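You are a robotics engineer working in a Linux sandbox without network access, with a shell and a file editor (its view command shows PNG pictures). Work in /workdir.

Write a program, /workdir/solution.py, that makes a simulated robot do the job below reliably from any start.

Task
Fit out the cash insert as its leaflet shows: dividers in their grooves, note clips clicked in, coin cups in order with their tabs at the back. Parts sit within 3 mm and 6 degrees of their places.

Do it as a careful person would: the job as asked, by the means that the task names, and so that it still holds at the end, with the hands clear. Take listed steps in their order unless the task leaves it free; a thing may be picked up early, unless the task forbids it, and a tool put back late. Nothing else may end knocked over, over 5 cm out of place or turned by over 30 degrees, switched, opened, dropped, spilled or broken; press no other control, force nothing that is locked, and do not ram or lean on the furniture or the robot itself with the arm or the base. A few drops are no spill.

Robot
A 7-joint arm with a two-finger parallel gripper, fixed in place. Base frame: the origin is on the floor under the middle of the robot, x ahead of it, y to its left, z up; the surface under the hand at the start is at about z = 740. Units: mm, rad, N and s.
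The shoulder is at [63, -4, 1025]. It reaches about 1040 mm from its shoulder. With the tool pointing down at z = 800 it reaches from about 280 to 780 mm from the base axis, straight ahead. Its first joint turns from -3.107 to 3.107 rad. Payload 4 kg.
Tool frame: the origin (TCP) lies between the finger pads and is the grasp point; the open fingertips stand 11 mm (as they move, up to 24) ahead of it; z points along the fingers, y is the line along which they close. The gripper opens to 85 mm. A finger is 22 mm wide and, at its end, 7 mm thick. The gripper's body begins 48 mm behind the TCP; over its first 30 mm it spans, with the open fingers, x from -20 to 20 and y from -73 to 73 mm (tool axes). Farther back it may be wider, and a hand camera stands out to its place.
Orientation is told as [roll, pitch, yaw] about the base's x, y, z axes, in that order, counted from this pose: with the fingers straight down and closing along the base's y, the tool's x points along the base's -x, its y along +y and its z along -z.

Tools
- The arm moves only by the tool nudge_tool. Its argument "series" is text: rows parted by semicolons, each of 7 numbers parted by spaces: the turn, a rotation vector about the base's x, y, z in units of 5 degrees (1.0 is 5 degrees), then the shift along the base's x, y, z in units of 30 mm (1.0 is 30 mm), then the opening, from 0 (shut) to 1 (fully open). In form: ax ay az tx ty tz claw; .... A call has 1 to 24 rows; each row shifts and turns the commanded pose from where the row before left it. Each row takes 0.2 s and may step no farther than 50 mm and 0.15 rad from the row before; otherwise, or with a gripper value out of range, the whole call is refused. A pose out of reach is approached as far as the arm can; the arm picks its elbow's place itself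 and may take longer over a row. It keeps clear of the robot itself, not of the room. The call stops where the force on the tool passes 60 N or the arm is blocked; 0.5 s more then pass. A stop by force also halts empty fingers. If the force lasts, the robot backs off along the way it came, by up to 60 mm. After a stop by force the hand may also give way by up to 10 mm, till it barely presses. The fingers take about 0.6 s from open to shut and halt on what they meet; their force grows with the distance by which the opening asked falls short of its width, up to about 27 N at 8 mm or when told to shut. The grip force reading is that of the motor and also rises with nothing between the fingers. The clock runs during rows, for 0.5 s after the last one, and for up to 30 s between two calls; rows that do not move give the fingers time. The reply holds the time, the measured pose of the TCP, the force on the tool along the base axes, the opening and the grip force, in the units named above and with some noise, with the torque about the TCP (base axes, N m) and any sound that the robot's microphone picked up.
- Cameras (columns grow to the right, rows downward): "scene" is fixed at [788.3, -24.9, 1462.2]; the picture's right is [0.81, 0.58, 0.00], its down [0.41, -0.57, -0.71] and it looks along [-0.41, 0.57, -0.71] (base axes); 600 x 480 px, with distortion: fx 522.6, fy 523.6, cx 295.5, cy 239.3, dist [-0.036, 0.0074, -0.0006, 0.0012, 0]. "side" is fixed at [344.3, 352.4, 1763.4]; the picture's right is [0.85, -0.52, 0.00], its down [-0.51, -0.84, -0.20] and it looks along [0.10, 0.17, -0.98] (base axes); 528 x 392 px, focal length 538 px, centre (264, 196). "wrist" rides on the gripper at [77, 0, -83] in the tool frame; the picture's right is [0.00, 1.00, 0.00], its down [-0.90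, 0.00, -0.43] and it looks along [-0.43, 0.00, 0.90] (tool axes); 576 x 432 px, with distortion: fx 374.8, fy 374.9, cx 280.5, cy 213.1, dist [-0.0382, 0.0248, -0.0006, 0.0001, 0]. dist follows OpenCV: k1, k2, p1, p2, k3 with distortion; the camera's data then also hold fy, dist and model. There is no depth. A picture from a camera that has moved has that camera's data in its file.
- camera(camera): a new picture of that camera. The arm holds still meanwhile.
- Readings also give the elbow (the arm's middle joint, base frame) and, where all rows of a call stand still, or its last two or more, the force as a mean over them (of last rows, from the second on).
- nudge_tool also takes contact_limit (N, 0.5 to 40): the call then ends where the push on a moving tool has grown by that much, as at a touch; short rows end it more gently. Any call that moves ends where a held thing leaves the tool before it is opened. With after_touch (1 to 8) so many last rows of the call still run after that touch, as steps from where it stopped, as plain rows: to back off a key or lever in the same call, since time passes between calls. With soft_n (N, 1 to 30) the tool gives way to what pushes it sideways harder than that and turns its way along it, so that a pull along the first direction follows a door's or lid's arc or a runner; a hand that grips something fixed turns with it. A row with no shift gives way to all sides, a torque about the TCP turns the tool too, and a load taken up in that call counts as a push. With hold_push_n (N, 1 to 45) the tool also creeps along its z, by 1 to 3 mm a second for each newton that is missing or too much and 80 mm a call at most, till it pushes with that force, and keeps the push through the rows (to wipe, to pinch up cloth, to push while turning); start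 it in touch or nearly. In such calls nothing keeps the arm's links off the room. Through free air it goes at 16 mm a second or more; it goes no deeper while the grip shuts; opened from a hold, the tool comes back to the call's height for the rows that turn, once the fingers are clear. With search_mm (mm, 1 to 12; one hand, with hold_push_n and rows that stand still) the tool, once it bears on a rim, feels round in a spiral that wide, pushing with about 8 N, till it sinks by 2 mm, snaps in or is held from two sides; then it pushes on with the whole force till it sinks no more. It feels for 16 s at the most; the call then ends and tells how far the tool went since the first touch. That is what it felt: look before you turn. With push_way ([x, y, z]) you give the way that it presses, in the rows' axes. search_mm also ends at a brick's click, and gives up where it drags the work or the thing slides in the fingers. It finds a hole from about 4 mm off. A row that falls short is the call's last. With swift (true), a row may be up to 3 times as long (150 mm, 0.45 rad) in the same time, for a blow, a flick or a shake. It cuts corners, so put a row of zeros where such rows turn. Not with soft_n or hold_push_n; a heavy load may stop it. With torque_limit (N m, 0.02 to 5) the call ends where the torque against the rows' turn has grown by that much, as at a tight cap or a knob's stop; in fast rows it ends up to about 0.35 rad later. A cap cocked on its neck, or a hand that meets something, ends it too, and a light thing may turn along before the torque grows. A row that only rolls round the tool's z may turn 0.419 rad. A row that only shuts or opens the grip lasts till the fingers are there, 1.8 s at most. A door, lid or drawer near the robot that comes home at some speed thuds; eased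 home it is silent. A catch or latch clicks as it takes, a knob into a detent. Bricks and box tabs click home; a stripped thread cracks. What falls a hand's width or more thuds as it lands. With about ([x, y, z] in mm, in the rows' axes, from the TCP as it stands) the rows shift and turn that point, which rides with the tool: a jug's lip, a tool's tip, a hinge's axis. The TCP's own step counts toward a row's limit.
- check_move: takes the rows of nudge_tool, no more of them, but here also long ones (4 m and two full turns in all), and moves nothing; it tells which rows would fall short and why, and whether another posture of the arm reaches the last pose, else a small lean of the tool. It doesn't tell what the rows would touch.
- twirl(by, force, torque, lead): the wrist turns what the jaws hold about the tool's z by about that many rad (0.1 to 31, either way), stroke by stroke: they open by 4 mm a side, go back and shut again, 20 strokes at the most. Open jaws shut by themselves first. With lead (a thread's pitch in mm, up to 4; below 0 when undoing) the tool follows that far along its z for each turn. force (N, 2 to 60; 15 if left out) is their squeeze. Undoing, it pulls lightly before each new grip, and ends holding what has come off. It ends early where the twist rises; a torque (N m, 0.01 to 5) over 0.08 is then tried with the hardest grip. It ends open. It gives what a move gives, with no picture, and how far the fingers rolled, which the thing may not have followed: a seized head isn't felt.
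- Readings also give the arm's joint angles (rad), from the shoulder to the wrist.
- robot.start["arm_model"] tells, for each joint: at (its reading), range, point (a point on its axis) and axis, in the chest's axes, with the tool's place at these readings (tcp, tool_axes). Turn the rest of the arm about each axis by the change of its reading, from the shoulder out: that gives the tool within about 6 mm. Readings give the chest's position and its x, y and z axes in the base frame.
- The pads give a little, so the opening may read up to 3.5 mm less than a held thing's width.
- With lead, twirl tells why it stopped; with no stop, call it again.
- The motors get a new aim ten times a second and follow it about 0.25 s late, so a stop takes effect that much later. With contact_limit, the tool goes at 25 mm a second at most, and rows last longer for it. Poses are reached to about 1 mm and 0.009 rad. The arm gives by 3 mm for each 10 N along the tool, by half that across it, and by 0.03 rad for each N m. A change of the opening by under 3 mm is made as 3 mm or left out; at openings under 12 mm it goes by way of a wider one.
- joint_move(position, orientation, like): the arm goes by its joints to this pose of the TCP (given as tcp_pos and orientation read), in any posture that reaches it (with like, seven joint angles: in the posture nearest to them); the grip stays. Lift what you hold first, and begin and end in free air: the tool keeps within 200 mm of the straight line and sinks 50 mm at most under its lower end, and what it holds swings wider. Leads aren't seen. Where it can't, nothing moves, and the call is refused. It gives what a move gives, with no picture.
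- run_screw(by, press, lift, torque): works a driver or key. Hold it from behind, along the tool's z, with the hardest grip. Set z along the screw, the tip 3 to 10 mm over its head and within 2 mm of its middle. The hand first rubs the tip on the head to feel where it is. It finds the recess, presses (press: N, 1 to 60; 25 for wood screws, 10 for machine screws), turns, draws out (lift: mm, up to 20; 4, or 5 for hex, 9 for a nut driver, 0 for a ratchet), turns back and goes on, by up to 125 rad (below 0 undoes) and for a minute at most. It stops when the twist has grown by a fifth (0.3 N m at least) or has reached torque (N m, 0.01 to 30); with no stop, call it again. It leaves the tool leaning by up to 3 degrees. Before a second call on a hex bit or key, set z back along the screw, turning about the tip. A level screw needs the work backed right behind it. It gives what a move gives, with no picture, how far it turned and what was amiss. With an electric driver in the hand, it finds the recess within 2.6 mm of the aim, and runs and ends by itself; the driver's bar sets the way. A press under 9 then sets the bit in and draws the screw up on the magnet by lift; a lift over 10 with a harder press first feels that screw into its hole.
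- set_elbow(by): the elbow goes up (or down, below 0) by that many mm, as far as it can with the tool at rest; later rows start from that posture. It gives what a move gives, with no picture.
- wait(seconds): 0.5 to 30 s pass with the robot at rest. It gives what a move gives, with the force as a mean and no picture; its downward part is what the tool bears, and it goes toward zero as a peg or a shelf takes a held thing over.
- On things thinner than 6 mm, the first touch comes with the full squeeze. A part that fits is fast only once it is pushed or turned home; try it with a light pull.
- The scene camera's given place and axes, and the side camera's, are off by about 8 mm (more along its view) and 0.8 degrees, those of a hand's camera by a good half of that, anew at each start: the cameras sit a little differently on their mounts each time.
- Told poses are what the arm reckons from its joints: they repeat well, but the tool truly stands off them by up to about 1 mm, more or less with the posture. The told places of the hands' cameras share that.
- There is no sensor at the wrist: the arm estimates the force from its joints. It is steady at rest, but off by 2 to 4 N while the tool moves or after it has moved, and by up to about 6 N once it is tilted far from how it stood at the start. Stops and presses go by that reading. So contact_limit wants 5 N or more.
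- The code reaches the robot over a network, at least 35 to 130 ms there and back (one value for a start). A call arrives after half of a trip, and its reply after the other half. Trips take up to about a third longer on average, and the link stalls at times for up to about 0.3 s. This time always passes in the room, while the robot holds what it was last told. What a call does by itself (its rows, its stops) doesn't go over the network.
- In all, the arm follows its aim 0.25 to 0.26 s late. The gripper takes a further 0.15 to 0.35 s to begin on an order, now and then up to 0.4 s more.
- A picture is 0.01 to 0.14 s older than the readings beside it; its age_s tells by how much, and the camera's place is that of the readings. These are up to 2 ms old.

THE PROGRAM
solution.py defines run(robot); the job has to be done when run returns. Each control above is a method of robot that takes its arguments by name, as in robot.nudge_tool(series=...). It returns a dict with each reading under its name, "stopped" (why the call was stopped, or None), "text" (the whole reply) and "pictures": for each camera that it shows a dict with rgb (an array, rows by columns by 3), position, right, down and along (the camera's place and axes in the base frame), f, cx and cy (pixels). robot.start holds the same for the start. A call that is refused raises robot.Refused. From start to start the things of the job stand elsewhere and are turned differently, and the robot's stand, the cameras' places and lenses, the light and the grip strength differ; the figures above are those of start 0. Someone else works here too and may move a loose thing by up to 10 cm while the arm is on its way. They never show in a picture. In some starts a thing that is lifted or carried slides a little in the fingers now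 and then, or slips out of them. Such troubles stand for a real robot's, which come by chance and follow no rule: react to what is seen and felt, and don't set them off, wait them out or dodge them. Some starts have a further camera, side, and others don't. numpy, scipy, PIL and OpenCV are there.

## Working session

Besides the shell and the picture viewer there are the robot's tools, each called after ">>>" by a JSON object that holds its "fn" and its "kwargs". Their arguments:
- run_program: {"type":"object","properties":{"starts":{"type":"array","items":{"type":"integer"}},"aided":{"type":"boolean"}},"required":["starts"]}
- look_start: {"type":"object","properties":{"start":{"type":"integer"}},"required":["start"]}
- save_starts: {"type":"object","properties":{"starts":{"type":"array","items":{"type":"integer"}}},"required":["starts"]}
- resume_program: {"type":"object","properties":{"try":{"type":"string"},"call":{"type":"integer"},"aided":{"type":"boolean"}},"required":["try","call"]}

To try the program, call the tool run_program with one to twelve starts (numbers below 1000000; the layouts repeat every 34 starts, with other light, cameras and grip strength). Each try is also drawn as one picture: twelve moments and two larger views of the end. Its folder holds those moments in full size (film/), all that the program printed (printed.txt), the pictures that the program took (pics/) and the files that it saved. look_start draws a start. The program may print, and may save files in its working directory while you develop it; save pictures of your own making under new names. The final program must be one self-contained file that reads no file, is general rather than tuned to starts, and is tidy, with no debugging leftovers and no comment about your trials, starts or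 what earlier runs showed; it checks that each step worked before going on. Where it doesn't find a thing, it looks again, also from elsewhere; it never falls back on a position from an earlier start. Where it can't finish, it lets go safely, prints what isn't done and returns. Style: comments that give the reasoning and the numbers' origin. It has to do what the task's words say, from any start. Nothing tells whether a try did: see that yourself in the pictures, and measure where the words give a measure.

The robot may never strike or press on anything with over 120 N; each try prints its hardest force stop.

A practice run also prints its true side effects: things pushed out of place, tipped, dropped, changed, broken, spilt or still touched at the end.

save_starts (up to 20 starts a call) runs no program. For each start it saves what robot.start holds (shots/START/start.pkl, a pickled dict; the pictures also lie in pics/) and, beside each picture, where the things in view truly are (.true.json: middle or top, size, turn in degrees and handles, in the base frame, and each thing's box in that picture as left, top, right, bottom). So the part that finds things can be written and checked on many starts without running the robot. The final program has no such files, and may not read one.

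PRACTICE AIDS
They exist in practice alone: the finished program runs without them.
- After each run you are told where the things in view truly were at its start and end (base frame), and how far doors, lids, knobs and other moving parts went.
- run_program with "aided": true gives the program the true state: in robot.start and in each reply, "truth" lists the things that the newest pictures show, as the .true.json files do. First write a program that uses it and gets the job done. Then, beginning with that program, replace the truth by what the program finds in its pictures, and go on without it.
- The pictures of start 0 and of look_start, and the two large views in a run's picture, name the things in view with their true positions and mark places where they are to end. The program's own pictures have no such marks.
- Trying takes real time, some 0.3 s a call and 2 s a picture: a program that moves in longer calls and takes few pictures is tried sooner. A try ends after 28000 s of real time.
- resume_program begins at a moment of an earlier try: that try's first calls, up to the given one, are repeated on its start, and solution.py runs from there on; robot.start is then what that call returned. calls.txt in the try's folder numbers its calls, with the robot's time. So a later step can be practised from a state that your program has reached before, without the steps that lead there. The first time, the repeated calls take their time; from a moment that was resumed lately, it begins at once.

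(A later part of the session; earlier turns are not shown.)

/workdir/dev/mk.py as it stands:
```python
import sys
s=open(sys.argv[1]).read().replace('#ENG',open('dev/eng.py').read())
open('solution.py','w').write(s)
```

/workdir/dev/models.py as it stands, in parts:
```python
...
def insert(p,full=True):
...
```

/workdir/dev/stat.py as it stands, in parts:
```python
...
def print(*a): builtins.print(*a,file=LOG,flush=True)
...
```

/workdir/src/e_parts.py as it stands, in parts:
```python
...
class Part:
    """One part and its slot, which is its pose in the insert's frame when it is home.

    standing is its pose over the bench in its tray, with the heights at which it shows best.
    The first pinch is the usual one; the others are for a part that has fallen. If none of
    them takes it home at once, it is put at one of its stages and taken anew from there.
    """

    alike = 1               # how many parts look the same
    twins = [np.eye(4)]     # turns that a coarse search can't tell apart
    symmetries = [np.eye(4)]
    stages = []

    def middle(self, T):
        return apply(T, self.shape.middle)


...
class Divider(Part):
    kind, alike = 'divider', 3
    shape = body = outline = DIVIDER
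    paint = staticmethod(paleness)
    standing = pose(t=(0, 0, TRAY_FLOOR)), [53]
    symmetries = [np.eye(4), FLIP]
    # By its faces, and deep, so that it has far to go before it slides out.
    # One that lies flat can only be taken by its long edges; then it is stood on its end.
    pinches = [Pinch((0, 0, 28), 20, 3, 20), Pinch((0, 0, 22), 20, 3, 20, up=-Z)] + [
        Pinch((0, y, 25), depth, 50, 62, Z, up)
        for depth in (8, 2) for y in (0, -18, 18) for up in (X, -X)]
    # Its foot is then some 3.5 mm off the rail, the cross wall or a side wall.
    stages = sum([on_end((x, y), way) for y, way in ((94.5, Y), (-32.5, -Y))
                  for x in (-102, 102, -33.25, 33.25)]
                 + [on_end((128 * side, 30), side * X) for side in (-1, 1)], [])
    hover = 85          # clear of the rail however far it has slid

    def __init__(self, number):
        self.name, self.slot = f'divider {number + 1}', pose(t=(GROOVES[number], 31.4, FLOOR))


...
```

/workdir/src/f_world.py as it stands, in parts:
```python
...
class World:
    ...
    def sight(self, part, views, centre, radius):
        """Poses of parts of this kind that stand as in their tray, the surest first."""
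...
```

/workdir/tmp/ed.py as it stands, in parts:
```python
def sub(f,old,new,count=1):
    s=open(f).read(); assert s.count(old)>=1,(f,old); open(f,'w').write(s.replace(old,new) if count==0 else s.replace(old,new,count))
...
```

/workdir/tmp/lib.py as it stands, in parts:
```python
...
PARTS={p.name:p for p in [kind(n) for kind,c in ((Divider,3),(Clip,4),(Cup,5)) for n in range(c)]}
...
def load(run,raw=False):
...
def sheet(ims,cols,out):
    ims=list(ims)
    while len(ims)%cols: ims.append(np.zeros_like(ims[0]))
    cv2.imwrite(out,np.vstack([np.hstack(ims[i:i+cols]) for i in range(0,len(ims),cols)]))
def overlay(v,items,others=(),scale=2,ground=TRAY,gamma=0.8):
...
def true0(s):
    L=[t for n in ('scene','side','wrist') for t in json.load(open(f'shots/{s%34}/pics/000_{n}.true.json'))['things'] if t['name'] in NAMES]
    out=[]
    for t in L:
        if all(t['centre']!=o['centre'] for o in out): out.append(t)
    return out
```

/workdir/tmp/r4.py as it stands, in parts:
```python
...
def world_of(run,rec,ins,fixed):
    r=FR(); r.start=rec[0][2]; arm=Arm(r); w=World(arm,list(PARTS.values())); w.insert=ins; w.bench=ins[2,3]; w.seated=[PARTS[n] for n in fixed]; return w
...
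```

```bash
cd /workdir; cat src/f_world.py
```

```text
# ---------------------------------------------------------------- what is where

class Unfinished(Exception):
    """The job can't go on."""


class World:
    """Finds the insert and the parts with the wrist camera, and keeps track of them."""

    def __init__(self, arm, parts):
        self.arm, self.parts = arm, parts
        self.bench = 740.0      # the stated height; the calibration makes it exact
        self.insert = None
        self.seated = []        # parts that are home
        self.waiting = []       # (part, pose) of parts that were seen in their trays

    def home(self, part):
        return self.insert @ part.slot

    def fixed(self, but=None):
        """The insert and what is already in it."""
        return [(INSERT, self.insert)] + [(part.shape, self.home(part))
                                          for part in self.seated if part is not but]

    def known(self):
        return self.fixed() + [(part.shape, T) for part, T in self.waiting]

    def look_from(self, goal):
        self.arm.travel(goal, self.bench + 150)
        return self.arm.look()

    def look_round(self, point, distance):
        """Two pictures of a place, from its left and its right, for its depth.

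        Both look at a slant, inward or, for far places, outward: so a cup's tab stands out.
        """
        lean = 0.1 if np.linalg.norm(point[:2] - self.arm.shoulder[:2]) < 640 else 0.75
        self.arm.opening = 85
        return [self.look_from(self.arm.viewpoint(point, distance, 0, lean, roll))
                for roll in (0.3, -0.3)]

    def spot_insert(self, view, centre, radius, cell, count):
        """The likeliest poses of the insert in one picture, each with its share of edges."""
        found = search([view], [view.unexplained(darkness, [])[0]], INSERT_BODY, np.eye(4), [20],
                       np.r_[centre[:2], self.bench], radius, cell, count)
        # Its outline is nearly square: only its inner walls tell which side is the back.
        quarters = [pose(turn([0, 0, k * np.pi / 2])) for k in range(4)]
        return [best_fit([view], INSERT, T @ quarters, (30, 30, 10, 0.01, 0.01, 0.2),
                         ground=BENCH, reaches=(14, 8, 4, 2, 2)) for T, _ in found]

    def likely_places(self):
        """Where the fixed cameras see something like the insert; then all round the hand."""
        start = self.arm.robot.start
        hand_at = np.array(start['tcp_pos'])
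        guesses = [guess for name, picture in start['pictures'].items() if name != 'wrist'
                   for guess in self.spot_insert(View(picture), hand_at, 700, 8, 4)]
        places = [T[:2, 3] for T, _ in sorted(guesses, key=lambda guess: -guess[1])
                  if 350 < np.linalg.norm(T[:2, 3]) < 850][:3]
        places += [550 * unit((turn([0, 0, angle]) @ hand_at)[:2]) for angle in (0, 0.5, -0.5, 1, -1)]
        return [np.r_[place, self.bench] for place in places]

    def find_insert(self):
        """Finds the insert, and with it the wrist camera's mount and colour balance."""
        arm, places = self.arm, self.likely_places()
        if arm.now['joint angles'][1] < 0:
            # With the shoulder turned over, the third joint would run into its limit.
            arm.unwind(arm.viewpoint(places[0], 450))
        for place in places:
            view = self.look_from(arm.viewpoint(place, 450))
            T, share = surest(self.spot_insert(view, place, 300, 5, 2))
            log('spot', place, round(share, 2))  #D
            if share < 0.5:
                continue
            T = level(T, self.bench)
            views = [view] + [self.look_from(arm.viewpoint(apply(T, INSERT.middle), 300, spin, 0.1))
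                              for spin in (1.2, -1.2)]
            mount, T = calibrate(views, T)
            shares = [fit([view], INSERT, T, [1e-4] * 6, ground=BENCH, reaches=[2])[1]
                      for view in views]
            log('calib', mount[:3, 3], np.degrees(turn_vector(mount[:3, :3])), show(T), np.array(shares))  #D
            if min(shares) > 0.6:
                rail = apply(T, [[(x, y, RAIL) for x in range(-130, 130, 3) for y in (104, 122)]])
                seen = [cv2.remap(view.image, np.float32(view.project(rail)), None, cv2.INTER_LINEAR,
                                  borderMode=cv2.BORDER_REPLICATE)[0] for view in views]
                arm.mount, arm.gain = mount, DARK / np.median(np.vstack(seen), axis=0)
                self.insert, self.bench = T, T[2, 3]
                save(mount=arm.mount, gain=arm.gain, insert=self.insert)  #D
                return
        raise Unfinished('the insert was not found')

    def follow_insert(self, views, others=()):
        """Keeps the insert's pose up to date; tells if it is still about where it was."""
        T, share = fit(views, INSERT, self.insert, (3, 3, 0.3, 1e-3, 1e-3, 0.015),
                       self.fixed()[1:] + list(others), BENCH, (10, 4, 2, 2))
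        log('  insert', round(share, 2), (inv(self.insert) @ T)[:3, 3])  #D
        if share > 0.35:
            self.insert = T
        return share > 0.35

    def refind_insert(self):
        """Looks at the whole insert again, which someone may have moved."""
        place = self.insert[:3, 3]
        for roll in (0, 0.2, -0.2):
            view = self.look_from(self.arm.viewpoint(place, 430, roll=roll))
            near = fit([view], INSERT, self.insert, (10, 10, 0.3, 1e-3, 1e-3, 0.05),
                       self.fixed()[1:], BENCH, (14, 8, 4, 2, 2))
            T, share = surest([near] + self.spot_insert(view, place, 250, 5, 2))
            log('  REFIND', round(near[1], 2), round(share, 2), show(inv(self.insert) @ T))  #D
            if share > 0.4:
                self.insert = level(T, self.bench)
                self.follow_insert([view])
                return
        raise Unfinished('the insert was lost from sight')

    def beside_insert(self, by, beyond=0):
        """A place on the bench, by to the right of the insert as the robot sees it."""
        place = self.insert[:3, 3]
        return place + turn([0, 0, self.arm.outward(place)]) @ (by, beyond, 0)

    def survey(self):
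        """Looks for waiting parts on both sides of the insert, at each place in two pictures."""
        self.arm.opening = 85
        views = [self.look_from(self.arm.viewpoint(self.beside_insert(by), 430))
                 for by in (-350, -170, 170, 350)]
        kinds = {part.kind: part for part in self.parts if part not in self.seated}
        self.waiting = [(part, T) for part in kinds.values()
                        for T in self.sight(part, views, self.insert[:3, 3], 560)]
        log('SURVEY' if self.seated else 'survey', [part.kind[:3] for part, T in self.waiting])  #D

    def sight(self, part, views, centre, radius):
        """Poses of parts of this kind that stand as in their tray, the surest first."""
        found = []
        maps = [view.unexplained(part.paint, self.fixed())[0] for view in views]
        for T, score in search(views, maps, part.body, *part.standing, np.r_[centre[:2], self.bench],
                               radius, 2, 2 * part.alike + 3):
            T, share = best_fit(views, part.shape, T @ part.twins, (4, 6, 0.1, 1e-3, 1e-3, 0.06),
                                self.fixed())
            log('  sight', part.kind, show(T), round(score, 2), round(share, 2))  #D
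            if share > 0.35:
                found.append((share + score, T))
        poses = []
        for _, T in sorted(found, key=lambda item: -item[0]):
            if all(apart(T, other)[0] > 25 for other in poses):
                poses.append(T)
        return poses[:part.alike]

    def trace(self, part, place):
        """The pose of a part that lies near place in whatever way, or None."""
        place = np.r_[place[:2], self.bench]
        views = self.look_round(place + 20 * Z, 280)
        views.append(self.look_from(self.arm.viewpoint(place + 20 * Z, 280, 0.9, 0.2)))
        note('trace', part=part.name, place=place, fixed=[p.name for p in self.seated], insert=self.insert, waiting=[(p.name, T) for p, T in self.waiting])  #D
        return lying_pose(views, part, self.known(), place)

    def next_waiting(self, part):
        return next((item for item in self.waiting if item[0].kind == part.kind), None)

    def find(self, part):
        """The pose of a loose part of this kind, or None."""
        for again in (False, True):
            if again:
                self.survey()
            while item := self.next_waiting(part):
                self.waiting = [other for other in self.waiting if other is not item]
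                place = part.middle(item[1])
                found = self.sight(part, self.look_round(place, 260), place, 150)
                T = min(found, key=lambda F: apart(F, item[1])[0]) if found else self.trace(part, place)
                if T is not None:
                    self.waiting = [other for other in self.waiting if apart(other[1], T)[0] > 25]
                    return T
                log('NOT SEEN')  #D
        # None stands in its tray, so the bench is searched closely, piece by piece.
        log('SWEEP')  #D
        for by, beyond in ((by, beyond) for beyond in (60, -100) for by in (0, 200, -200, 380, -380)):
            T = self.trace(part, self.beside_insert(by, beyond))
            if T is not None:
                return T
        return None

    def is_home(self, part, T):
        """Within the 3 mm and 6 degrees allowed. Heights are seen less well, but a part that
        isn't down lies higher by 8 mm at least."""
        x, y, z = part.middle(T) - part.middle(self.home(part))
        angle = min(apart(self.home(part), F)[1] for F in T @ part.symmetries)
        return np.hypot(x, y) < 3 and abs(z) < 5 and angle < 0.1

    def seen_home(self, part, views):
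        T, share = fit(views, part.shape, self.home(part), (2, 2, 3, 0.05, 0.03, 0.03),
                       self.fixed(but=part), DARK)
        log('  home?', part.name, round(share, 2), show(inv(self.home(part)) @ T), true_part(self, part, T))  #D
        return share > 0.35 and self.is_home(part, T)

    def inspect(self, part):
        """Looks closely whether the part is in its slot."""
        views = self.look_round(part.middle(self.home(part)), 240)
        if not self.follow_insert(views, [(part.shape, self.home(part))]):
            self.refind_insert()
            views = self.look_round(part.middle(self.home(part)), 240)
        return self.seen_home(part, views)

    def inspect_all(self):
        """Looks whether the seated parts are all still home; a doubtful one gets a close look."""
        views = self.look_round(apply(self.insert, INSERT.middle), 360)
        self.follow_insert(views)
        for part in [part for part in self.seated if not self.seen_home(part, views)]:
            self.seated.remove(part)
            if self.inspect(part):
                self.seated.append(part)


def lying_pose(views, part, scene, place):
    """Fits the part's edges from each pose whose outline suits the views; the best one, or None."""
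    middle, rng = pose(t=part.shape.middle), np.random.default_rng(0)

    def attempt(T, score):
        T, share = fit(views, part.shape, T, (3, 3, 3, 0.1, 0.1, 0.1), scene, frame=T @ middle)
        # A cup's outline is much the same upside down; in doubt a part is taken to be upright.
        return share + score + 0.08 * T[2, 2], T, score

    tried = [attempt(*found) for found in Tumble(views, part.paint, part.outline, scene, place).poses(30)]
    for size in (2, 2, 1, 1):
        # A fit may stick at the wrong side of a thin wall, so the best are shaken and fitted anew.
        for _, T, score in sorted(tried, key=lambda item: -item[0])[:8]:
            shake = nudge(size * rng.normal(size=6) * (1.5, 1.5, 1.5, 0.06, 0.06, 0.06))
            tried.append(attempt(T @ middle @ shake @ inv(middle), score))
    merit, T, _ = max(tried, key=lambda item: item[0])
    log('TRACE', round(merit, 2), round(_, 2), show(T), true_part(None, part, T))  #D
    # Parts reach 0.9 to 1.4, other things of their colour about 0.7.
    return T if merit > 0.8 else None
```

```bash
cd /workdir; cat src/g_job.py; cat src/z_dev.py
```

```text
# ---------------------------------------------------------------- the job

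class Planner:
    """Chooses how a part is taken, and where to."""

    LEANS = [sign * lean for lean in np.arange(0.1, 0.96, 0.05) for sign in (1, -1)]

    def __init__(self, world):
        self.world, self.arm = world, world.arm
        self.failed = []        # poses of the tool at which a grasp came to nothing

    def effort(self, tool):
        """How awkward a pose of the tool is: tilted, turned round, or one that failed before."""
        tilt = np.arccos(-tool[2, 2])
        if tilt > 1.05 or not (self.arm.reaches(tool) and self.arm.reaches(raised(tool, 80))):
            return np.inf
        failures = sum(apart(tool, F)[0] < 12 and abs(tool[:3, 1] @ F[:3, 1]) > 0.9
                       and tool[:3, 2] @ F[:3, 2] > 0.98 for F in self.failed)
        return tilt ** 2 + 0.1 * abs(self.arm.spin(tool)) + failures

    def room(self, points, scene):
        """How far each point stays from the bench and the things of the scene."""
        return np.min([points[:, 2] - self.world.bench]
                      + [shape.distance(apply(inv(T), points)) for shape, T in scene], axis=0)

    def best_move(self, part, T, slots):
        """The least awkward move from T to one of the slots with room for the hand at both ends."""
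        insert, scene, options = self.world.insert, self.world.known(), []
        for (rank, pinch), lean, side in product(enumerate(part.pinches), self.LEANS, (0, np.pi)):
            G = pinch.grasp(lean, side)
            for start in T @ part.symmetries:
                # The camera is best on the upper side of the hand, and behind the part.
                effort = 0.4 * rank ** 0.5 + 0.1 * (lean < 0) + 0.03 * side + self.effort(start @ G)
                options += [(effort + self.effort(insert @ slot @ G), Move(start, pinch, G, slot))
                            for slot in slots if effort < np.inf]
        for effort, move in sorted(options, key=lambda option: option[0]):
            points, ends = apply(move.grasp, move.pinch.hand), (move.start, insert @ move.slot)
            if effort < np.inf and part.shape.distance(points).min() > 0.5 and all(
                    self.room(apply(end, points), scene).min() > 0.5 for end in ends):
                return move
        return None

    def plan(self, part, T):
        """The first move of the way home with the fewest stops at stages, or None."""
        slots, others = [part.slot], part.stages
        while slots:
            move = self.best_move(part, T, slots)
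            if move is not None:
                return move
            onward = [self.best_move(part, self.world.insert @ stage, slots) for stage in others]
            slots = [stage for stage, move in zip(others, onward) if move]
            others = [stage for stage, move in zip(others, onward) if not move]
        return None

    def poke(self, point):
        """A pose of the shut hand with the lower edge of its leaning tips at point."""
        turns = [hand(self.arm.outward(point), lean) for lean in self.LEANS if lean > 0]
        return min((pose(R, point - R @ (-11, 0, fingertip(0))) for R in turns), key=self.effort)

    def way_out(self, part, T):
        """The level direction in which a part has most room."""
        points, scene = apply(T, part.shape.points), self.world.known()
        return max((turn([0, 0, k * np.pi / 6]) @ X for k in range(12)), key=lambda way: sum(
            np.minimum(self.room(points + by * way + 5 * Z, scene), 15).sum() for by in (10, 20, 30)))


class Job:
    def __init__(self, robot, parts):
        self.arm = Arm(robot)
        self.world = World(self.arm, parts)
        self.planner = Planner(self.world)

    def holding(self, pinch):
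        """The pads give, so the opening may read up to 3.5 mm under the part's width."""
        return max(1.2, pinch.width - 4) < self.arm.width < pinch.width + 3

    def approach(self, part, T):
        """Goes over the part with open fingers and looks again; gives the move, or None."""
        arm, world = self.arm, self.world
        for _ in range(3):
            move = self.planner.plan(part, T)
            if move is None:
                log('NO PLAN')  #D
                return None
            T, over = move.start, withdrawn(move.start @ move.grasp, 45)
            log('  plan', part.pinches.index(move.pinch), 'home' if move.slot is part.slot else show(move.slot), 'tilts', np.arccos(-np.array([over[2, 2], (world.insert @ move.slot @ move.grasp)[2, 2]])))  #D
            height = world.bench + 150 if apart(arm.tool, over)[0] > 70 else 0
            if not arm.travel(over, height, opening=move.pinch.opening):
                self.planner.failed.append(T @ move.grasp)
                return None
            seen, share = fit([arm.look()], part.shape, T, (4, 4, 0.1, 2e-3, 2e-3, 0.04), world.fixed(),
                              reaches=(14, 6, 3, 2, 2), frame=pose(t=T[:3, 3]))
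            log('  approach', show(seen), round(share, 2), (inv(T) @ seen)[:3, 3], true_part(None, part, seen))  #D
            if share < 0.35:
                self.planner.failed.append(T @ move.grasp)
                return None
            # Two looks have to agree, as someone may be moving the part.
            distance, angle = apart(T, seen)
            if distance < 2.5 and angle < 0.08:
                return move._replace(start=seen)
            T = seen
        return None

    def pick(self, part, T):
        """Takes the part seen at T; gives the grip, or None."""
        arm, move = self.arm, self.approach(part, T)
        if move is None:
            return None
        goal = move.start @ move.grasp
        arm.move(withdrawn(goal, 35), rest=0)
        arm.move(goal, step=8, contact_limit=10, rest=0)
        if apart(arm.tool, goal)[0] < 3:
            arm.move(opening=0)
            if self.holding(move.pinch):
                # The jaws draw the part to their middle and line it up with their faces;
                # the rest of the arm's miss remains.
                miss = inv(goal) @ arm.tool
                miss = nudge(np.r_[miss[:3, 3], turn_vector(miss[:3, :3])] * (1, 0, 1, 0, 1, 0))
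                return Grip(part, move, inv(move.grasp @ miss), arm.tool, arm.look())
        self.planner.failed.append(goal)
        self.let_go(move.pinch.opening)
        return None

    def let_go(self, opening):
        self.arm.move(opening=opening)
        self.arm.move(withdrawn(self.arm.tool, 30), step=10, rest=0)
        self.arm.rise(50, rest=0)

    def aim(self, grip, x=0, y=0, z=0):
        """The tool's pose that holds the part this far off its slot."""
        return self.world.insert @ shifted(grip.slot, (x, y, z)) @ inv(grip.held)

    def carry(self, grip):
        """Lifts the part and takes it over its slot; tells if it is still held."""
        arm, goal = self.arm, self.aim(grip)
        corners = apply(grip.held, grip.part.shape.corners)
        # A part that has to be turned upright may swing down by its whole length.
        hang = (np.linalg.norm(corners, axis=1).max() if arm.tool[2, :3] @ goal[2, :3] < 0.98
                else -(corners @ goal[2, :3]).min())
        # Nothing on the way stands higher than 58 mm; the rest is room for a slide.
        height = self.world.bench + 58 + hang + 2 * grip.pinch.depth
        arm.move(withdrawn(arm.tool, 25), step=8, rest=0)
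        if self.holding(grip.pinch):
            arm.rise(max(0, height - arm.tool[2, 3]), step=20, rest=0)
        if self.holding(grip.pinch):
            arm.travel(raised(goal, height - goal[2, 3]), height, step=35)
        return self.holding(grip.pinch)

    def lower(self, goal, step=4, limit=10):
        """Goes toward goal until something is touched; gives how far above goal that is."""
        self.arm.move(goal, step=step, contact_limit=limit, rest=0)
        return self.arm.tool[2, 3] - goal[2, 3]

    def hover(self, grip):
        """Holds the part just over its slot, with a last look at both."""
        arm, world, part = self.arm, self.world, grip.part
        for look in range(4):
            view = arm.look()
            grip.update(arm.tool, view)
            # Over the rail few of the insert's edges show; in doubt the whole is looked at.
            if not world.follow_insert([view], [(part.shape, arm.tool @ grip.held)]) and look == 0:
                arm.rise(50)
                world.refind_insert()
                arm.travel(self.aim(grip, z=part.hover + 25), world.bench + 150)
            elif apart(arm.tool, self.aim(grip, z=part.hover))[0] > 12:
                self.lower(self.aim(grip, z=part.hover), step=8)
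                arm.move()
            else:
                break

    def seat_divider(self, grip):
        # The grooves leave only 0.65 mm at each end, so the ends go in one by one, each with
        # the room of both. First, 2 mm clear of the rail, it is set on the ribs beside the
        # grooves, 26.3 mm over the floor: that levels it and tells how far it has slid.
        self.arm.move(self.aim(grip, 4.5, -2, grip.part.hover - 8), rest=0)
        slide = self.lower(self.aim(grip, 4.5, -2, 26.3 - 8)) - 8
        grip.held = grip.held @ pose(t=(0, 0, -slide))
        log('  slide', round(slide, 1), true_part(None, grip.part, self.arm.tool @ grip.held))  #D
        self.arm.move(self.aim(grip, 4.5, -2, 29.5), self.aim(grip, 0, -2, 29.5), step=3, rest=0)
        for y, z in ((0.6, 29.5), (0.6, 21), (0, 19)):
            if self.lower(self.aim(grip, 0, y, z)) > 3:
                return False
        return self.lower(self.aim(grip, z=-10)) < 13.5

    def seat_clip(self, grip):
        arm = self.arm
        arm.move(self.aim(grip, z=15), rest=0)
        # The peg slides in freely but for its last 2 mm.
        if self.lower(self.aim(grip), step=2, limit=7) > 4.5:
            arm.move(rest=3, hold_push_n=18, search_mm=4, push_way=[0, 0, -1])
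            log('  search', arm.now.get('the tool went since the first touch'))  #D
        if 'snap' not in arm.heard:
            # The click takes about 14 N, for which the arm and the pads give by 12 mm.
            self.lower(raised(arm.tool, -30), step=2, limit=20)
        if arm.now['wrist_force'][2] > 8:
            arm.rise(0.5 * arm.now['wrist_force'][2], step=4)
        return 'snap' in arm.heard or self.held_home(grip)

    def seat_cup(self, grip):
        self.arm.move(self.aim(grip, z=38), rest=0)
        self.lower(self.aim(grip, z=-4))
        return self.held_home(grip)

    def held_home(self, grip):
        """A part that meets a wall tips in the fingers with hardly any force, so it is looked at."""
        grip.update(self.arm.tool, self.arm.look())
        return self.world.is_home(grip.part, self.arm.tool @ grip.held)

    def set_down(self, grip):
        """Sets the part on a stage. A divider comes down clear of its wall, then goes up to it."""
        clear = -8 * unit(grip.slot[:2, 1]) if isinstance(grip.part, Divider) else (0, 0)
        self.arm.move(self.aim(grip, *clear, grip.part.hover - 4), rest=0)
        self.lower(self.aim(grip, *clear, 4), step=6)
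        self.lower(self.aim(grip, z=4))
        self.lower(self.aim(grip, z=-4), step=2, limit=7)
        return True

    def place(self, grip):
        """Puts the held part into its slot, or as far in as it goes."""
        arm, part = self.arm, grip.part
        seats = {Divider: self.seat_divider, Clip: self.seat_clip, Cup: self.seat_cup}
        seat = seats[type(part)] if grip.slot is part.slot else self.set_down
        for attempt in range(5):
            if attempt:
                log('  BLOCKED', show(inv(self.world.home(part)) @ arm.tool @ grip.held))  #D
                arm.rise(self.aim(grip, z=part.hover + 8)[2, 3] - arm.tool[2, 3], step=8)
            self.hover(grip)
            if not self.holding(grip.pinch) or seat(grip):
                break

    def poke(self, point, force):
        """Presses on a point with the shut fingertips, as a thumb would."""
        touch = self.planner.poke(point)
        if self.arm.travel(raised(touch, 45), self.world.bench + 140, opening=0):
            if self.lower(raised(touch, 15), step=8) < 3:
                self.lower(raised(touch, -30), step=2, limit=force)

    def drag(self, part, T):
        """Draws a part that the fingers can't get round toward open space."""
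        log('DRAG')  #D
        self.poke(apply(T, part.pinches[0].frame[:3, 3]), 6)
        self.lower(shifted(self.arm.tool, 30 * self.planner.way_out(part, T)))
        self.arm.rise(60, step=20)

    def secure(self, part):
        """A clip in its socket that hasn't clicked is pressed; tells if the part is still home."""
        for force in (24, 30, 36):
            if isinstance(part, Clip) and 'snap' not in self.arm.heard:
                log('  PRESS')  #D
                self.poke(apply(self.world.home(part), (0, 1, part.shape.high[2])), force)
                self.arm.rise(60, step=20)
                if not self.world.inspect(part):
                    return False
        return True

    def transfer(self, part, T):
        """One try with the part at T; gives where it is afterwards, and if that is its slot."""
        if self.planner.plan(part, T) is None:
            self.drag(part, T)
            return part.middle(T), False
        grip = self.pick(part, T)
        if grip is None:
            log('MISSED')  #D
            return part.middle(T), False
        dev_drop(self, grip)  #D
        carried = self.carry(grip)
        if carried:
            self.place(grip)
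        else:  #D
            log('DROPPED')  #D
        place = part.middle(self.arm.tool @ grip.held)
        self.let_go(grip.pinch.opening)
        return place, carried and grip.slot is part.slot and self.world.inspect(part)

    def install(self, part):
        """Brings a part home, taking it up again from wherever a try leaves it."""
        world, place = self.world, None
        self.arm.heard = ''
        for attempt in range(10):
            log('==' if not attempt else 'AGAIN', part.name)  #D
            # Now and then it starts afresh, lest it keep going after the wrong thing.
            T = world.trace(part, place) if attempt % 5 else None
            if T is not None and world.next_waiting(part) and self.planner.plan(part, T) is None:
                # Its like may be what is in the way, so they are taken first.
                log('LATER')  #D
                world.waiting.append((part, T))
                T = None
            if T is None:
                T = world.find(part)
            if T is None:
                return
            place, home = (part.middle(T), True) if world.is_home(part, T) else self.transfer(part, T)
            if home and self.secure(part):
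                world.seated.append(part)
                return

    def work(self):
        world = self.world
        world.find_insert()
        world.survey()
        for _ in range(2):
            for part in world.parts:
                if part not in world.seated:
                    self.install(part)
            world.inspect_all()
            if len(world.seated) == len(world.parts):
                break

    def stand_down(self):
        """Sets down whatever the fingers hold, and takes the hand clear."""
        arm = self.arm
        if arm.opening == 0 and arm.width > 1.2:
            self.lower(raised(arm.tool, self.world.bench - arm.tool[2, 3]), step=8, limit=7)
            self.let_go(min(85, arm.width + 12))
        arm.rise(max(0, self.world.bench + 200 - arm.tool[2, 3]))


def run(robot):
    parts = [kind(number) for kind, count in ((Divider, 3), (Clip, 4), (Cup, 5))
             for number in range(count)]
    job = Job(robot, parts)
    try:
        job.work()
    except (Unfinished, robot.Refused) as reason:
        print('Stopped:', reason)
        job.stand_down()
    missing = [part.name for part in parts if part not in job.world.seated]
    print('Not in place: ' + ', '.join(missing) if missing else 'The insert is fitted out.')


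# ---- development wrapper
import pickle, time, traceback
np.set_printoptions(suppress=True, linewidth=220, precision=2, legacy='1.25')
_LOG = None; _REC = []; _SAVED = {}
_NAMES = ('spare cash insert', 'note divider', 'note clip', 'coin cup')
def log(*a): print(' '.join(' '.join(str(x) for x in a).replace('array', '').split(' ')).replace('    ', ' '), file=_LOG, flush=True)
def note(tag, **k): _SAVED.setdefault(tag, []).append(dict(k, n=len(_REC) - 1))
def save(**k): _SAVED.update(k)
def show(T): return '%s %s' % (T[:3, 3].round(1), Rotation.from_matrix(T[:3, :3]).as_euler('xyz', degrees=True).round(1))
def true_part(job, part, T):
    tr = [t for t in _REC[-1][2].get('truth', []) if t['name'] in _NAMES and t['name'].split()[-1] in part.name]
    if not tr: return ''
    m = apply(T, part.shape.middle); t = min(tr, key=lambda t: np.linalg.norm(m - t['centre']))
    return 'TRUE %s tilt %s z %s' % (((t['centre'] - m) @ T[:3, :3]).round(1), t['tilt'], t['centre'][2])
true_in_hand = true_part
DROP = 0.0
_rng = None
DROPS = 1; KINDS = 'divider clip cup'
_dropped = {}
def dev_drop(job, grip):
    global _rng
    world = job.world
    if _rng is None: _rng = np.random.default_rng(int(abs(world.insert[0, 3] * 1000)))
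    part, arm = grip.part, job.arm
    if _dropped.get(part.name, 0) >= DROPS or not any(k in part.name for k in KINDS.split()): return
    _dropped[part.name] = _dropped.get(part.name, 0) + 1
    if _rng.random() >= DROP: return
    w = grip.pinch.width
    if _rng.random() < 0.25:
        h = _rng.uniform(15, 45); arm.rise(h, step=8, rest=0); arm.rise(15, step=8, opening=w + 5); what = 'early %.0f' % h
    else:
        f = _rng.uniform(0.05, 1); T = world.home(part)
        over = raised(T, world.bench + 58 + 2 * grip.pinch.depth - part.shape.low[2] - T[2, 3]) @ inv(grip.held)
        arm.rise(over[2, 3] - arm.tool[2, 3], step=20); A = arm.tool.copy()
        n = int(max(apart(A, over)[0] / 35, apart(A, over)[1] / 0.14)) + 1; k = int(f * n)
        d = np.r_[turn_vector(over[:3, :3] @ A[:3, :3].T) / np.radians(5), (over - A)[:3, 3] / 30] / n
        rows = [np.r_[d, 0 if i < k - 1 else (w + 6) / 85] for i in range(min(n, k + 3, 22))] + [np.r_[np.zeros(6), (w + 6) / 85]] * 2
        arm.now = job.arm.robot.nudge_tool(series='; '.join(' '.join('%.4f' % v for v in r) for r in rows)); what = 'carry %.2f' % f
    arm.move(opening=w + 6, rest=2)
    log('LETFALL', what)
class _Proxy:
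    def __init__(s, r): s.r = r; s.start = r.start; s.Refused = r.Refused; s.n = 0; _REC.append(('start', {}, r.start))
    def __getattr__(s, name):
        def call(**k):
            s.n += 1
            try: out = getattr(s.r, name)(**k)
            except s.Refused as e:
                log('   REFUSED', name, e); _REC.append((name, k, None)); raise
            keep = dict(out)
            if name != 'camera': keep.pop('pictures', None)
            _REC.append((name, k, keep))
            if name != 'camera':
                o = {a: b for a, b in k.items() if a != 'series'}
                log('   #%d t%.0f' % (s.n, out['clock']), out['tcp_pos'], 'F', out['wrist_force'], 'w', out['grip_width'], out['grip_force'], o or '', (out['stopped'] or '')[:230], out.get('heard', ''))
            else: log('   #%d pic' % s.n)
            return out
        return call
_run = run
def run(robot):
    global _LOG
    _LOG = open('log.txt', 'w'); t0 = time.process_time()
    try: _run(_Proxy(robot))
    except Exception:
        log(traceback.format_exc()); print(traceback.format_exc()[-600:])
    finally:
        log('cpu', time.process_time() - t0)
        if type(robot).__name__ != 'Replay': pickle.dump((_REC, _SAVED), open('log.pkl', 'wb'))
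```

```bash
cd /workdir; cat tmp/r4.py tmp/r8.py tmp/lib.py tmp/ed.py tmp/sum.py; cat mk.py; ls runs | tail -30
```

```text
exec(open('tmp/lib.py').read())
class FR: pass
def world_of(run,rec,ins,fixed):
    r=FR(); r.start=rec[0][2]; arm=Arm(r); w=World(arm,list(PARTS.values())); w.insert=ins; w.bench=ins[2,3]; w.seated=[PARTS[n] for n in fixed]; return w
def desc(w,part,m):
    if m is None: return 'NONE'
    A,B=m.start@m.grasp,w.insert@m.slot@m.grasp
    return 'pinch %d %s tilt %.2f %.2f spin %.1f %.1f cam %.1f'%(part.pinches.index(m.pinch),'home' if m.slot is part.slot else 'stage%d'%[s is m.slot for s in part.stages].index(True),np.arccos(-A[2,2]),np.arccos(-B[2,2]),w.arm.spin(A),w.arm.spin(B),B[2,0])
if __name__=='__main__':
  for d in sorted(glob.glob('runs/015_start*')):
    V,sv,rec=load(d[5:]); ns=sorted(V)
    for h in sv.get('fell',[]):
        if h['truth']['tilt']<4 and h['what'][0]=='e': continue
        k=ns.index(h['n']); views=[V[n] for n in ns[k-1:k+2]]; part=PARTS[h['part']]; w=world_of(d,rec,h['insert'],h['fixed']); c=np.array(h['truth']['centre'])
        log=lambda *a:None
        others=[T for T in w.sight(part,views,c,150) if np.linalg.norm(part.middle(T)-c)>15] if part.alike>1 else []
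        w.waiting=[(part,T) for T in others]
        t0=time.time(); T=lying_pose(views,part,w.known(),np.r_[c[:2]+(20,-20),w.bench]); t1=time.time()
        if T is None: print(d[5:],h['n'],h['part'],'NOT FOUND'); continue
        m=Planner(w).plan(part,T)
        print(d[5:],h['n'],h['part'],h['truth']['tilt'],'d%.0f t%.0f'%(np.linalg.norm(part.middle(T)-c),np.degrees(np.arccos(T[2,2]))),'%.0f+%.1fs'%(t1-t0,time.time()-t1),desc(w,part,m),flush=True)
__name__='x'; exec(open('tmp/r4.py').read())
log=lambda *a:None
for d in sorted(glob.glob('runs/01[345]_start*')):
    V,sv,rec=load(d[5:]); ns=sorted(V); views=[V[n] for n in ns[3:7]]
    w=world_of(d,rec,sv['insert'],[]); t0=time.time()
    kinds={p.kind:p for p in w.parts}; w.waiting=[(p,T) for p in kinds.values() for T in w.sight(p,views,w.insert[:3,3],560)]; t1=time.time()
    tr={tuple(t['centre']):t for v in views for t in v.truth if 'insert' not in t['name']}
    false=sum(min(np.linalg.norm(p.middle(T)-c) for c in tr)>20 for p,T in w.waiting)
    out=[]
    for part in w.parts:
        it=w.next_waiting(part)
        if it is None: out.append('--'); w.seated.append(part); continue
        w.waiting=[o for o in w.waiting if o is not it]; m=Planner(w).plan(part,it[1]); w.seated.append(part)
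        if m is None: out.append('NONE'); continue
        B=w.insert@m.slot@m.grasp; out.append(('p%d'%part.pinches.index(m.pinch) if m.pinch is not part.pinches[0] else '')+('S' if m.slot is not part.slot else '')+'%.2f'%np.arcsin(B[2,0])+('r' if m.grasp[1,0]<0 else ''))
    print(d[5:],'%.0fs'%(t1-t0),'false',false,' '.join(out),flush=True)
import sys,pickle,json,time,os,glob
for f in ['a_geo','b_models','c_vision','d_arm','e_parts','f_world','g_job']: exec(compile(open(f'src/{f}.py').read(),f,'exec'))
np.set_printoptions(suppress=True,linewidth=220,precision=2,legacy='1.25')
NAMES=('spare cash insert','note divider','note clip','coin cup')
def log(*a): print(*a)
def save(**k): pass
def note(*a,**k): pass
def true_part(*a): return ''
PARTS={p.name:p for p in [kind(n) for kind,c in ((Divider,3),(Clip,4),(Cup,5)) for n in range(c)]}
def show(T): return '%s %s' % (T[:3, 3].round(1), Rotation.from_matrix(T[:3, :3]).as_euler('xyz', degrees=True).round(1))
def tool_of(r): return pose(Rotation.from_euler('xyz',r['orientation']).as_matrix()@np.diag([-1.,1,-1]),r['tcp_pos'])
def load(run,raw=False):
    rec,sv=pickle.load(open(f'runs/{run}/log.pkl','rb')); V={}; now=rec[0][2]
    for n,(name,k,out) in enumerate(rec):
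        if name=='camera' and 'wrist' in out['pictures']:
            a=() if raw or 'mount' not in sv else (sv['mount'],sv['gain'])
            v=View(out['pictures']['wrist'],*a,fingers=[(finger_mask(now['grip_width']),tool_of(now))])
            v.tool=tool_of(now); v.w=now['grip_width']; v.truth=[t for t in out.get('truth',[]) if t['name'] in NAMES]; V[n]=v
        elif name!='camera' and out: now=out
    return V,sv,rec
def sheet(ims,cols,out):
    ims=list(ims)
    while len(ims)%cols: ims.append(np.zeros_like(ims[0]))
    cv2.imwrite(out,np.vstack([np.hstack(ims[i:i+cols]) for i in range(0,len(ims),cols)]))
def overlay(v,items,others=(),scale=2,ground=TRAY,gamma=0.8):
    im=(255*np.clip(cv2.resize(v.image,None,fx=scale,fy=scale,interpolation=cv2.INTER_CUBIC)/255.,0,1)**gamma).astype(np.uint8)[...,::-1].copy()
    for shape,T in items:
        P,pull,firm,where=v.measure(shape,T,list(others),ground,2)
        if not len(P): continue
        o,w=pair(np.zeros((len(P),6)),firm,where,2,np.ones(6))
        for p,x in zip(v.project(P),w):
            c=(0,255,0) if x>0.5 else (0,200,255) if x>0.2 else (0,0,255)
            cv2.circle(im,tuple(np.round(((p+0.5)*scale-0.5)*16).astype(int)),16,c,-1,cv2.LINE_AA,4)
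    return im
def load_pics(run):
    V=[]
    for f in sorted(glob.glob(f'runs/{run}/pics/*_wrist.png'))[1:]:
        p=json.load(open(f[:-3]+'json')); p['rgb']=cv2.imread(f)[...,::-1].copy(); v=View(p)
        C=pose(np.array([[0,1,0],[-0.9027,0,-0.4302],[-0.4302,0,0.9027]]).T,(77,0,-83))
        v.tool=v.camera@inv(C); v.fingers=[(finger_mask(85),v.tool)]; V.append(v)
    return V
def true0(s):
    L=[t for n in ('scene','side','wrist') for t in json.load(open(f'shots/{s%34}/pics/000_{n}.true.json'))['things'] if t['name'] in NAMES]
    out=[]
    for t in L:
        if all(t['centre']!=o['centre'] for o in out): out.append(t)
    return out
def sub(f,old,new,count=1):
    s=open(f).read(); assert s.count(old)>=1,(f,old); open(f,'w').write(s.replace(old,new) if count==0 else s.replace(old,new,count))
def cut(f,a,b,new):
    s=open(f).read(); i=s.index(a); j=s.index(b,i) if b else len(s); open(f,'w').write(s[:i]+new+s[j:])
A,B,C,D,P,W,J,DEV=['src/%s.py'%n for n in 'a_geo b_models c_vision d_arm e_parts f_world g_job z_dev'.split()]
import sys,re,glob,pickle,numpy as np
for d in sorted(glob.glob(f'runs/{sys.argv[1]}_start*'),key=lambda d:int(d.split('start')[1])):
    L=open(d+'/log.txt').read().splitlines(); cur=''; ev=[]
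    for l in L:
        m=re.match(r' *(in hand|slide) (\S+) (\S+)',l)
        if m and (abs(float(m[2]))>1.6 or m[1]!='slide' and abs(float(m[3]))>1.6): ev.append(f'{cur}: {m[1]} {m[2]} {m[3]} '+l[l.find('TRUE')+5:].split(' z ')[0])
        if l.startswith('=='): cur=l[3:].split(' [')[0].replace('coin ','').replace('note ','')
        m=re.match(r' *([A-Z]{4,}.*|fell short|joint_move ref|Traceback)',l)
        if m: ev.append(f'{cur}: {m.group(1)[:50]}')
    rec,sv=pickle.load(open(d+'/log.pkl','rb'))
    tr=[r[2]['truth'] for r in rec if r[2] and 'truth' in r[2]]
    end=[t for t in tr[-1] if t['name'] in ('note divider','note clip','coin cup')] if tr else []
    bad=[(t['name'],t['centre'],t['tilt']) for t in end if t['centre'][2]!=(774 if 'clip' in t['name'] else 771) or t['tilt']>1]
    print(d.split('_')[1],len(end),'BAD' if bad else 'ok',bad or '',open(d+'/printed.txt').read().strip()[-60:],'|','; '.join(ev))
import sys
parts=['a_geo','b_models','c_vision','d_arm']+['e_parts','f_world','g_job']
final='final' in sys.argv
s=''.join(open(f'src/{p}.py').read() for p in parts)
if final: s=''.join(l for l in s.splitlines(True) if not l.rstrip().endswith('#D'))
else: s+=open('src/z_dev.py').read()
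for a in sys.argv[1:]:
    if '=' in a: s+='\n'+a+'\n'
open('solution.py','w').write(s)
compile(s,'solution.py','exec')
011_start20
011_start22
011_start26
011_start28
011_start32
011_start4
011_start6
012_start0
012_start6
013_start1
013_start10
013_start16
013_start2
013_start22
013_start28
014_start0
014_start1
014_start10
014_start12
014_start5
014_start6
014_start7
014_start9
015_start1
015_start16
015_start22
015_start3
015_start4
015_start8
016_start0
```

```bash
cd /workdir; cat > tmp/e1.py <<'E'
exec(open('tmp/ed.py').read())
sub(P,"""    alike = 1               # how many parts look the same
""","""    alike = 1               # how many parts look the same
    sure = 0.35             # the share of its edges that have to show
""")
sub(P,"""    kind, alike = 'divider', 3
""","""    kind, alike = 'divider', 3
    sure = 0.55         # any pale straight edge, such as the leaflet's, explains half of it
""")
sub(W,"if share > 0.35:\n                found","if share > part.sure:\n                found")
sub(W,"radius, 2, 2 * part.alike + 3)","radius, 2, 4 * part.alike + 1)")
sub(W,"return share + score + 0.08 * T[2, 2], T, score","return share + score + 0.08 * T[2, 2], T, score")
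E
python3 tmp/e1.py; cat > tmp/r9.py <<'E'
__name__='x'; exec(open('tmp/r4.py').read())
for d in ['runs/015_start1']:
    V,sv,rec=load(d[5:]); ns=sorted(V); views=[V[n] for n in ns[3:7]]
    w=world_of(d,rec,sv['insert'],[])
    w.sight(PARTS['divider 1'],views,w.insert[:3,3],560)
    print([t['centre'] for t in true0(1) if 'divider' in t['name']])
    sheet([overlay(v,[],scale=1) for v in views],2,'tmp/a.png')
E
python3 tmp/r9.py
```

```text
  sight divider [629.1 563.5 744. ] [ 0.  -0.  50.1] 0.71 0.32
  sight divider [590.  596.4 744. ] [ 0.  -0.  50.2] 0.58 0.34
  sight divider [608.4 659.4 744. ] [ -0.   -0.  164.4] 0.47 0.39
  sight divider [562.7 449.3 744.1] [  0.   -0.  132.8] 0.46 0.88
  sight divider [414.5 734.8 744. ] [ 0.  -0.  49.9] 0.46 0.23
  sight divider [390.3 208.7 744. ] [ 0.  -0.  46.7] 0.44 0.09
  sight divider [595.2 414.1 744.1] [ -0.   -0.  132.8] 0.44 0.89
  sight divider [693.7 572.3 744. ] [ -0.    0.  150.7] 0.43 0.31
  sight divider [587.2 666.9 744. ] [  0.    0.  137.8] 0.42 0.19
  sight divider [  8.8 436.3 744. ] [  0.  -0. 102.] 0.41 0.12
  sight divider [627.7 378.8 744.1] [ -0.   -0.  132.8] 0.41 0.89
  sight divider [667.1 680.6 744. ] [-0.  -0.  49.5] 0.4 0.48
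  sight divider [ -2.  388.6 744. ] [ 0.   0.  79.7] 0.37 0.06
[[562.0, 449.0, 769.0], [595.0, 414.0, 769.0], [628.0, 379.0, 769.0]]
```

View /workdir/tmp/a.png

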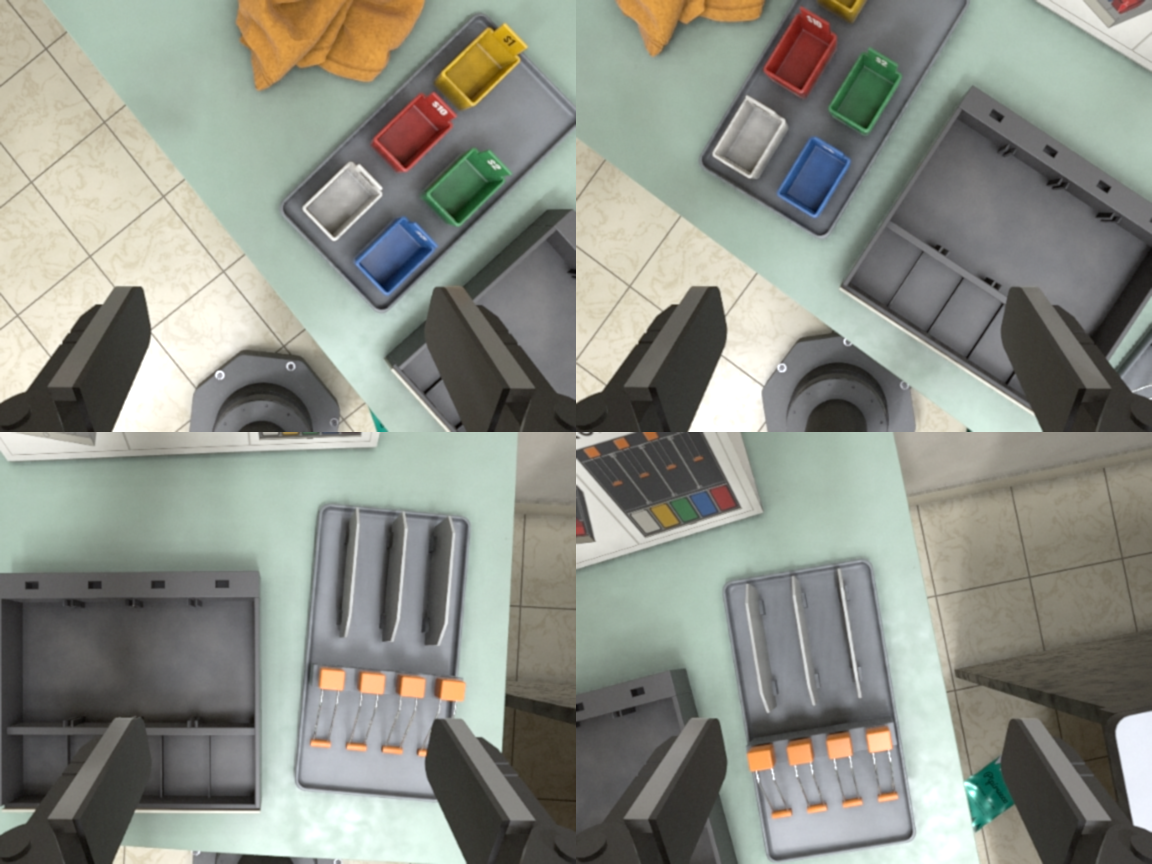

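```bash
cd /workdir; cat > tmp/e1.py <<'E'
exec(open('tmp/ed.py').read())
sub(P,"sure = 0.55         #","sure = 0.6          #")
E
python3 tmp/e1.py; python3 mk.py
```

```text
(no output)
```

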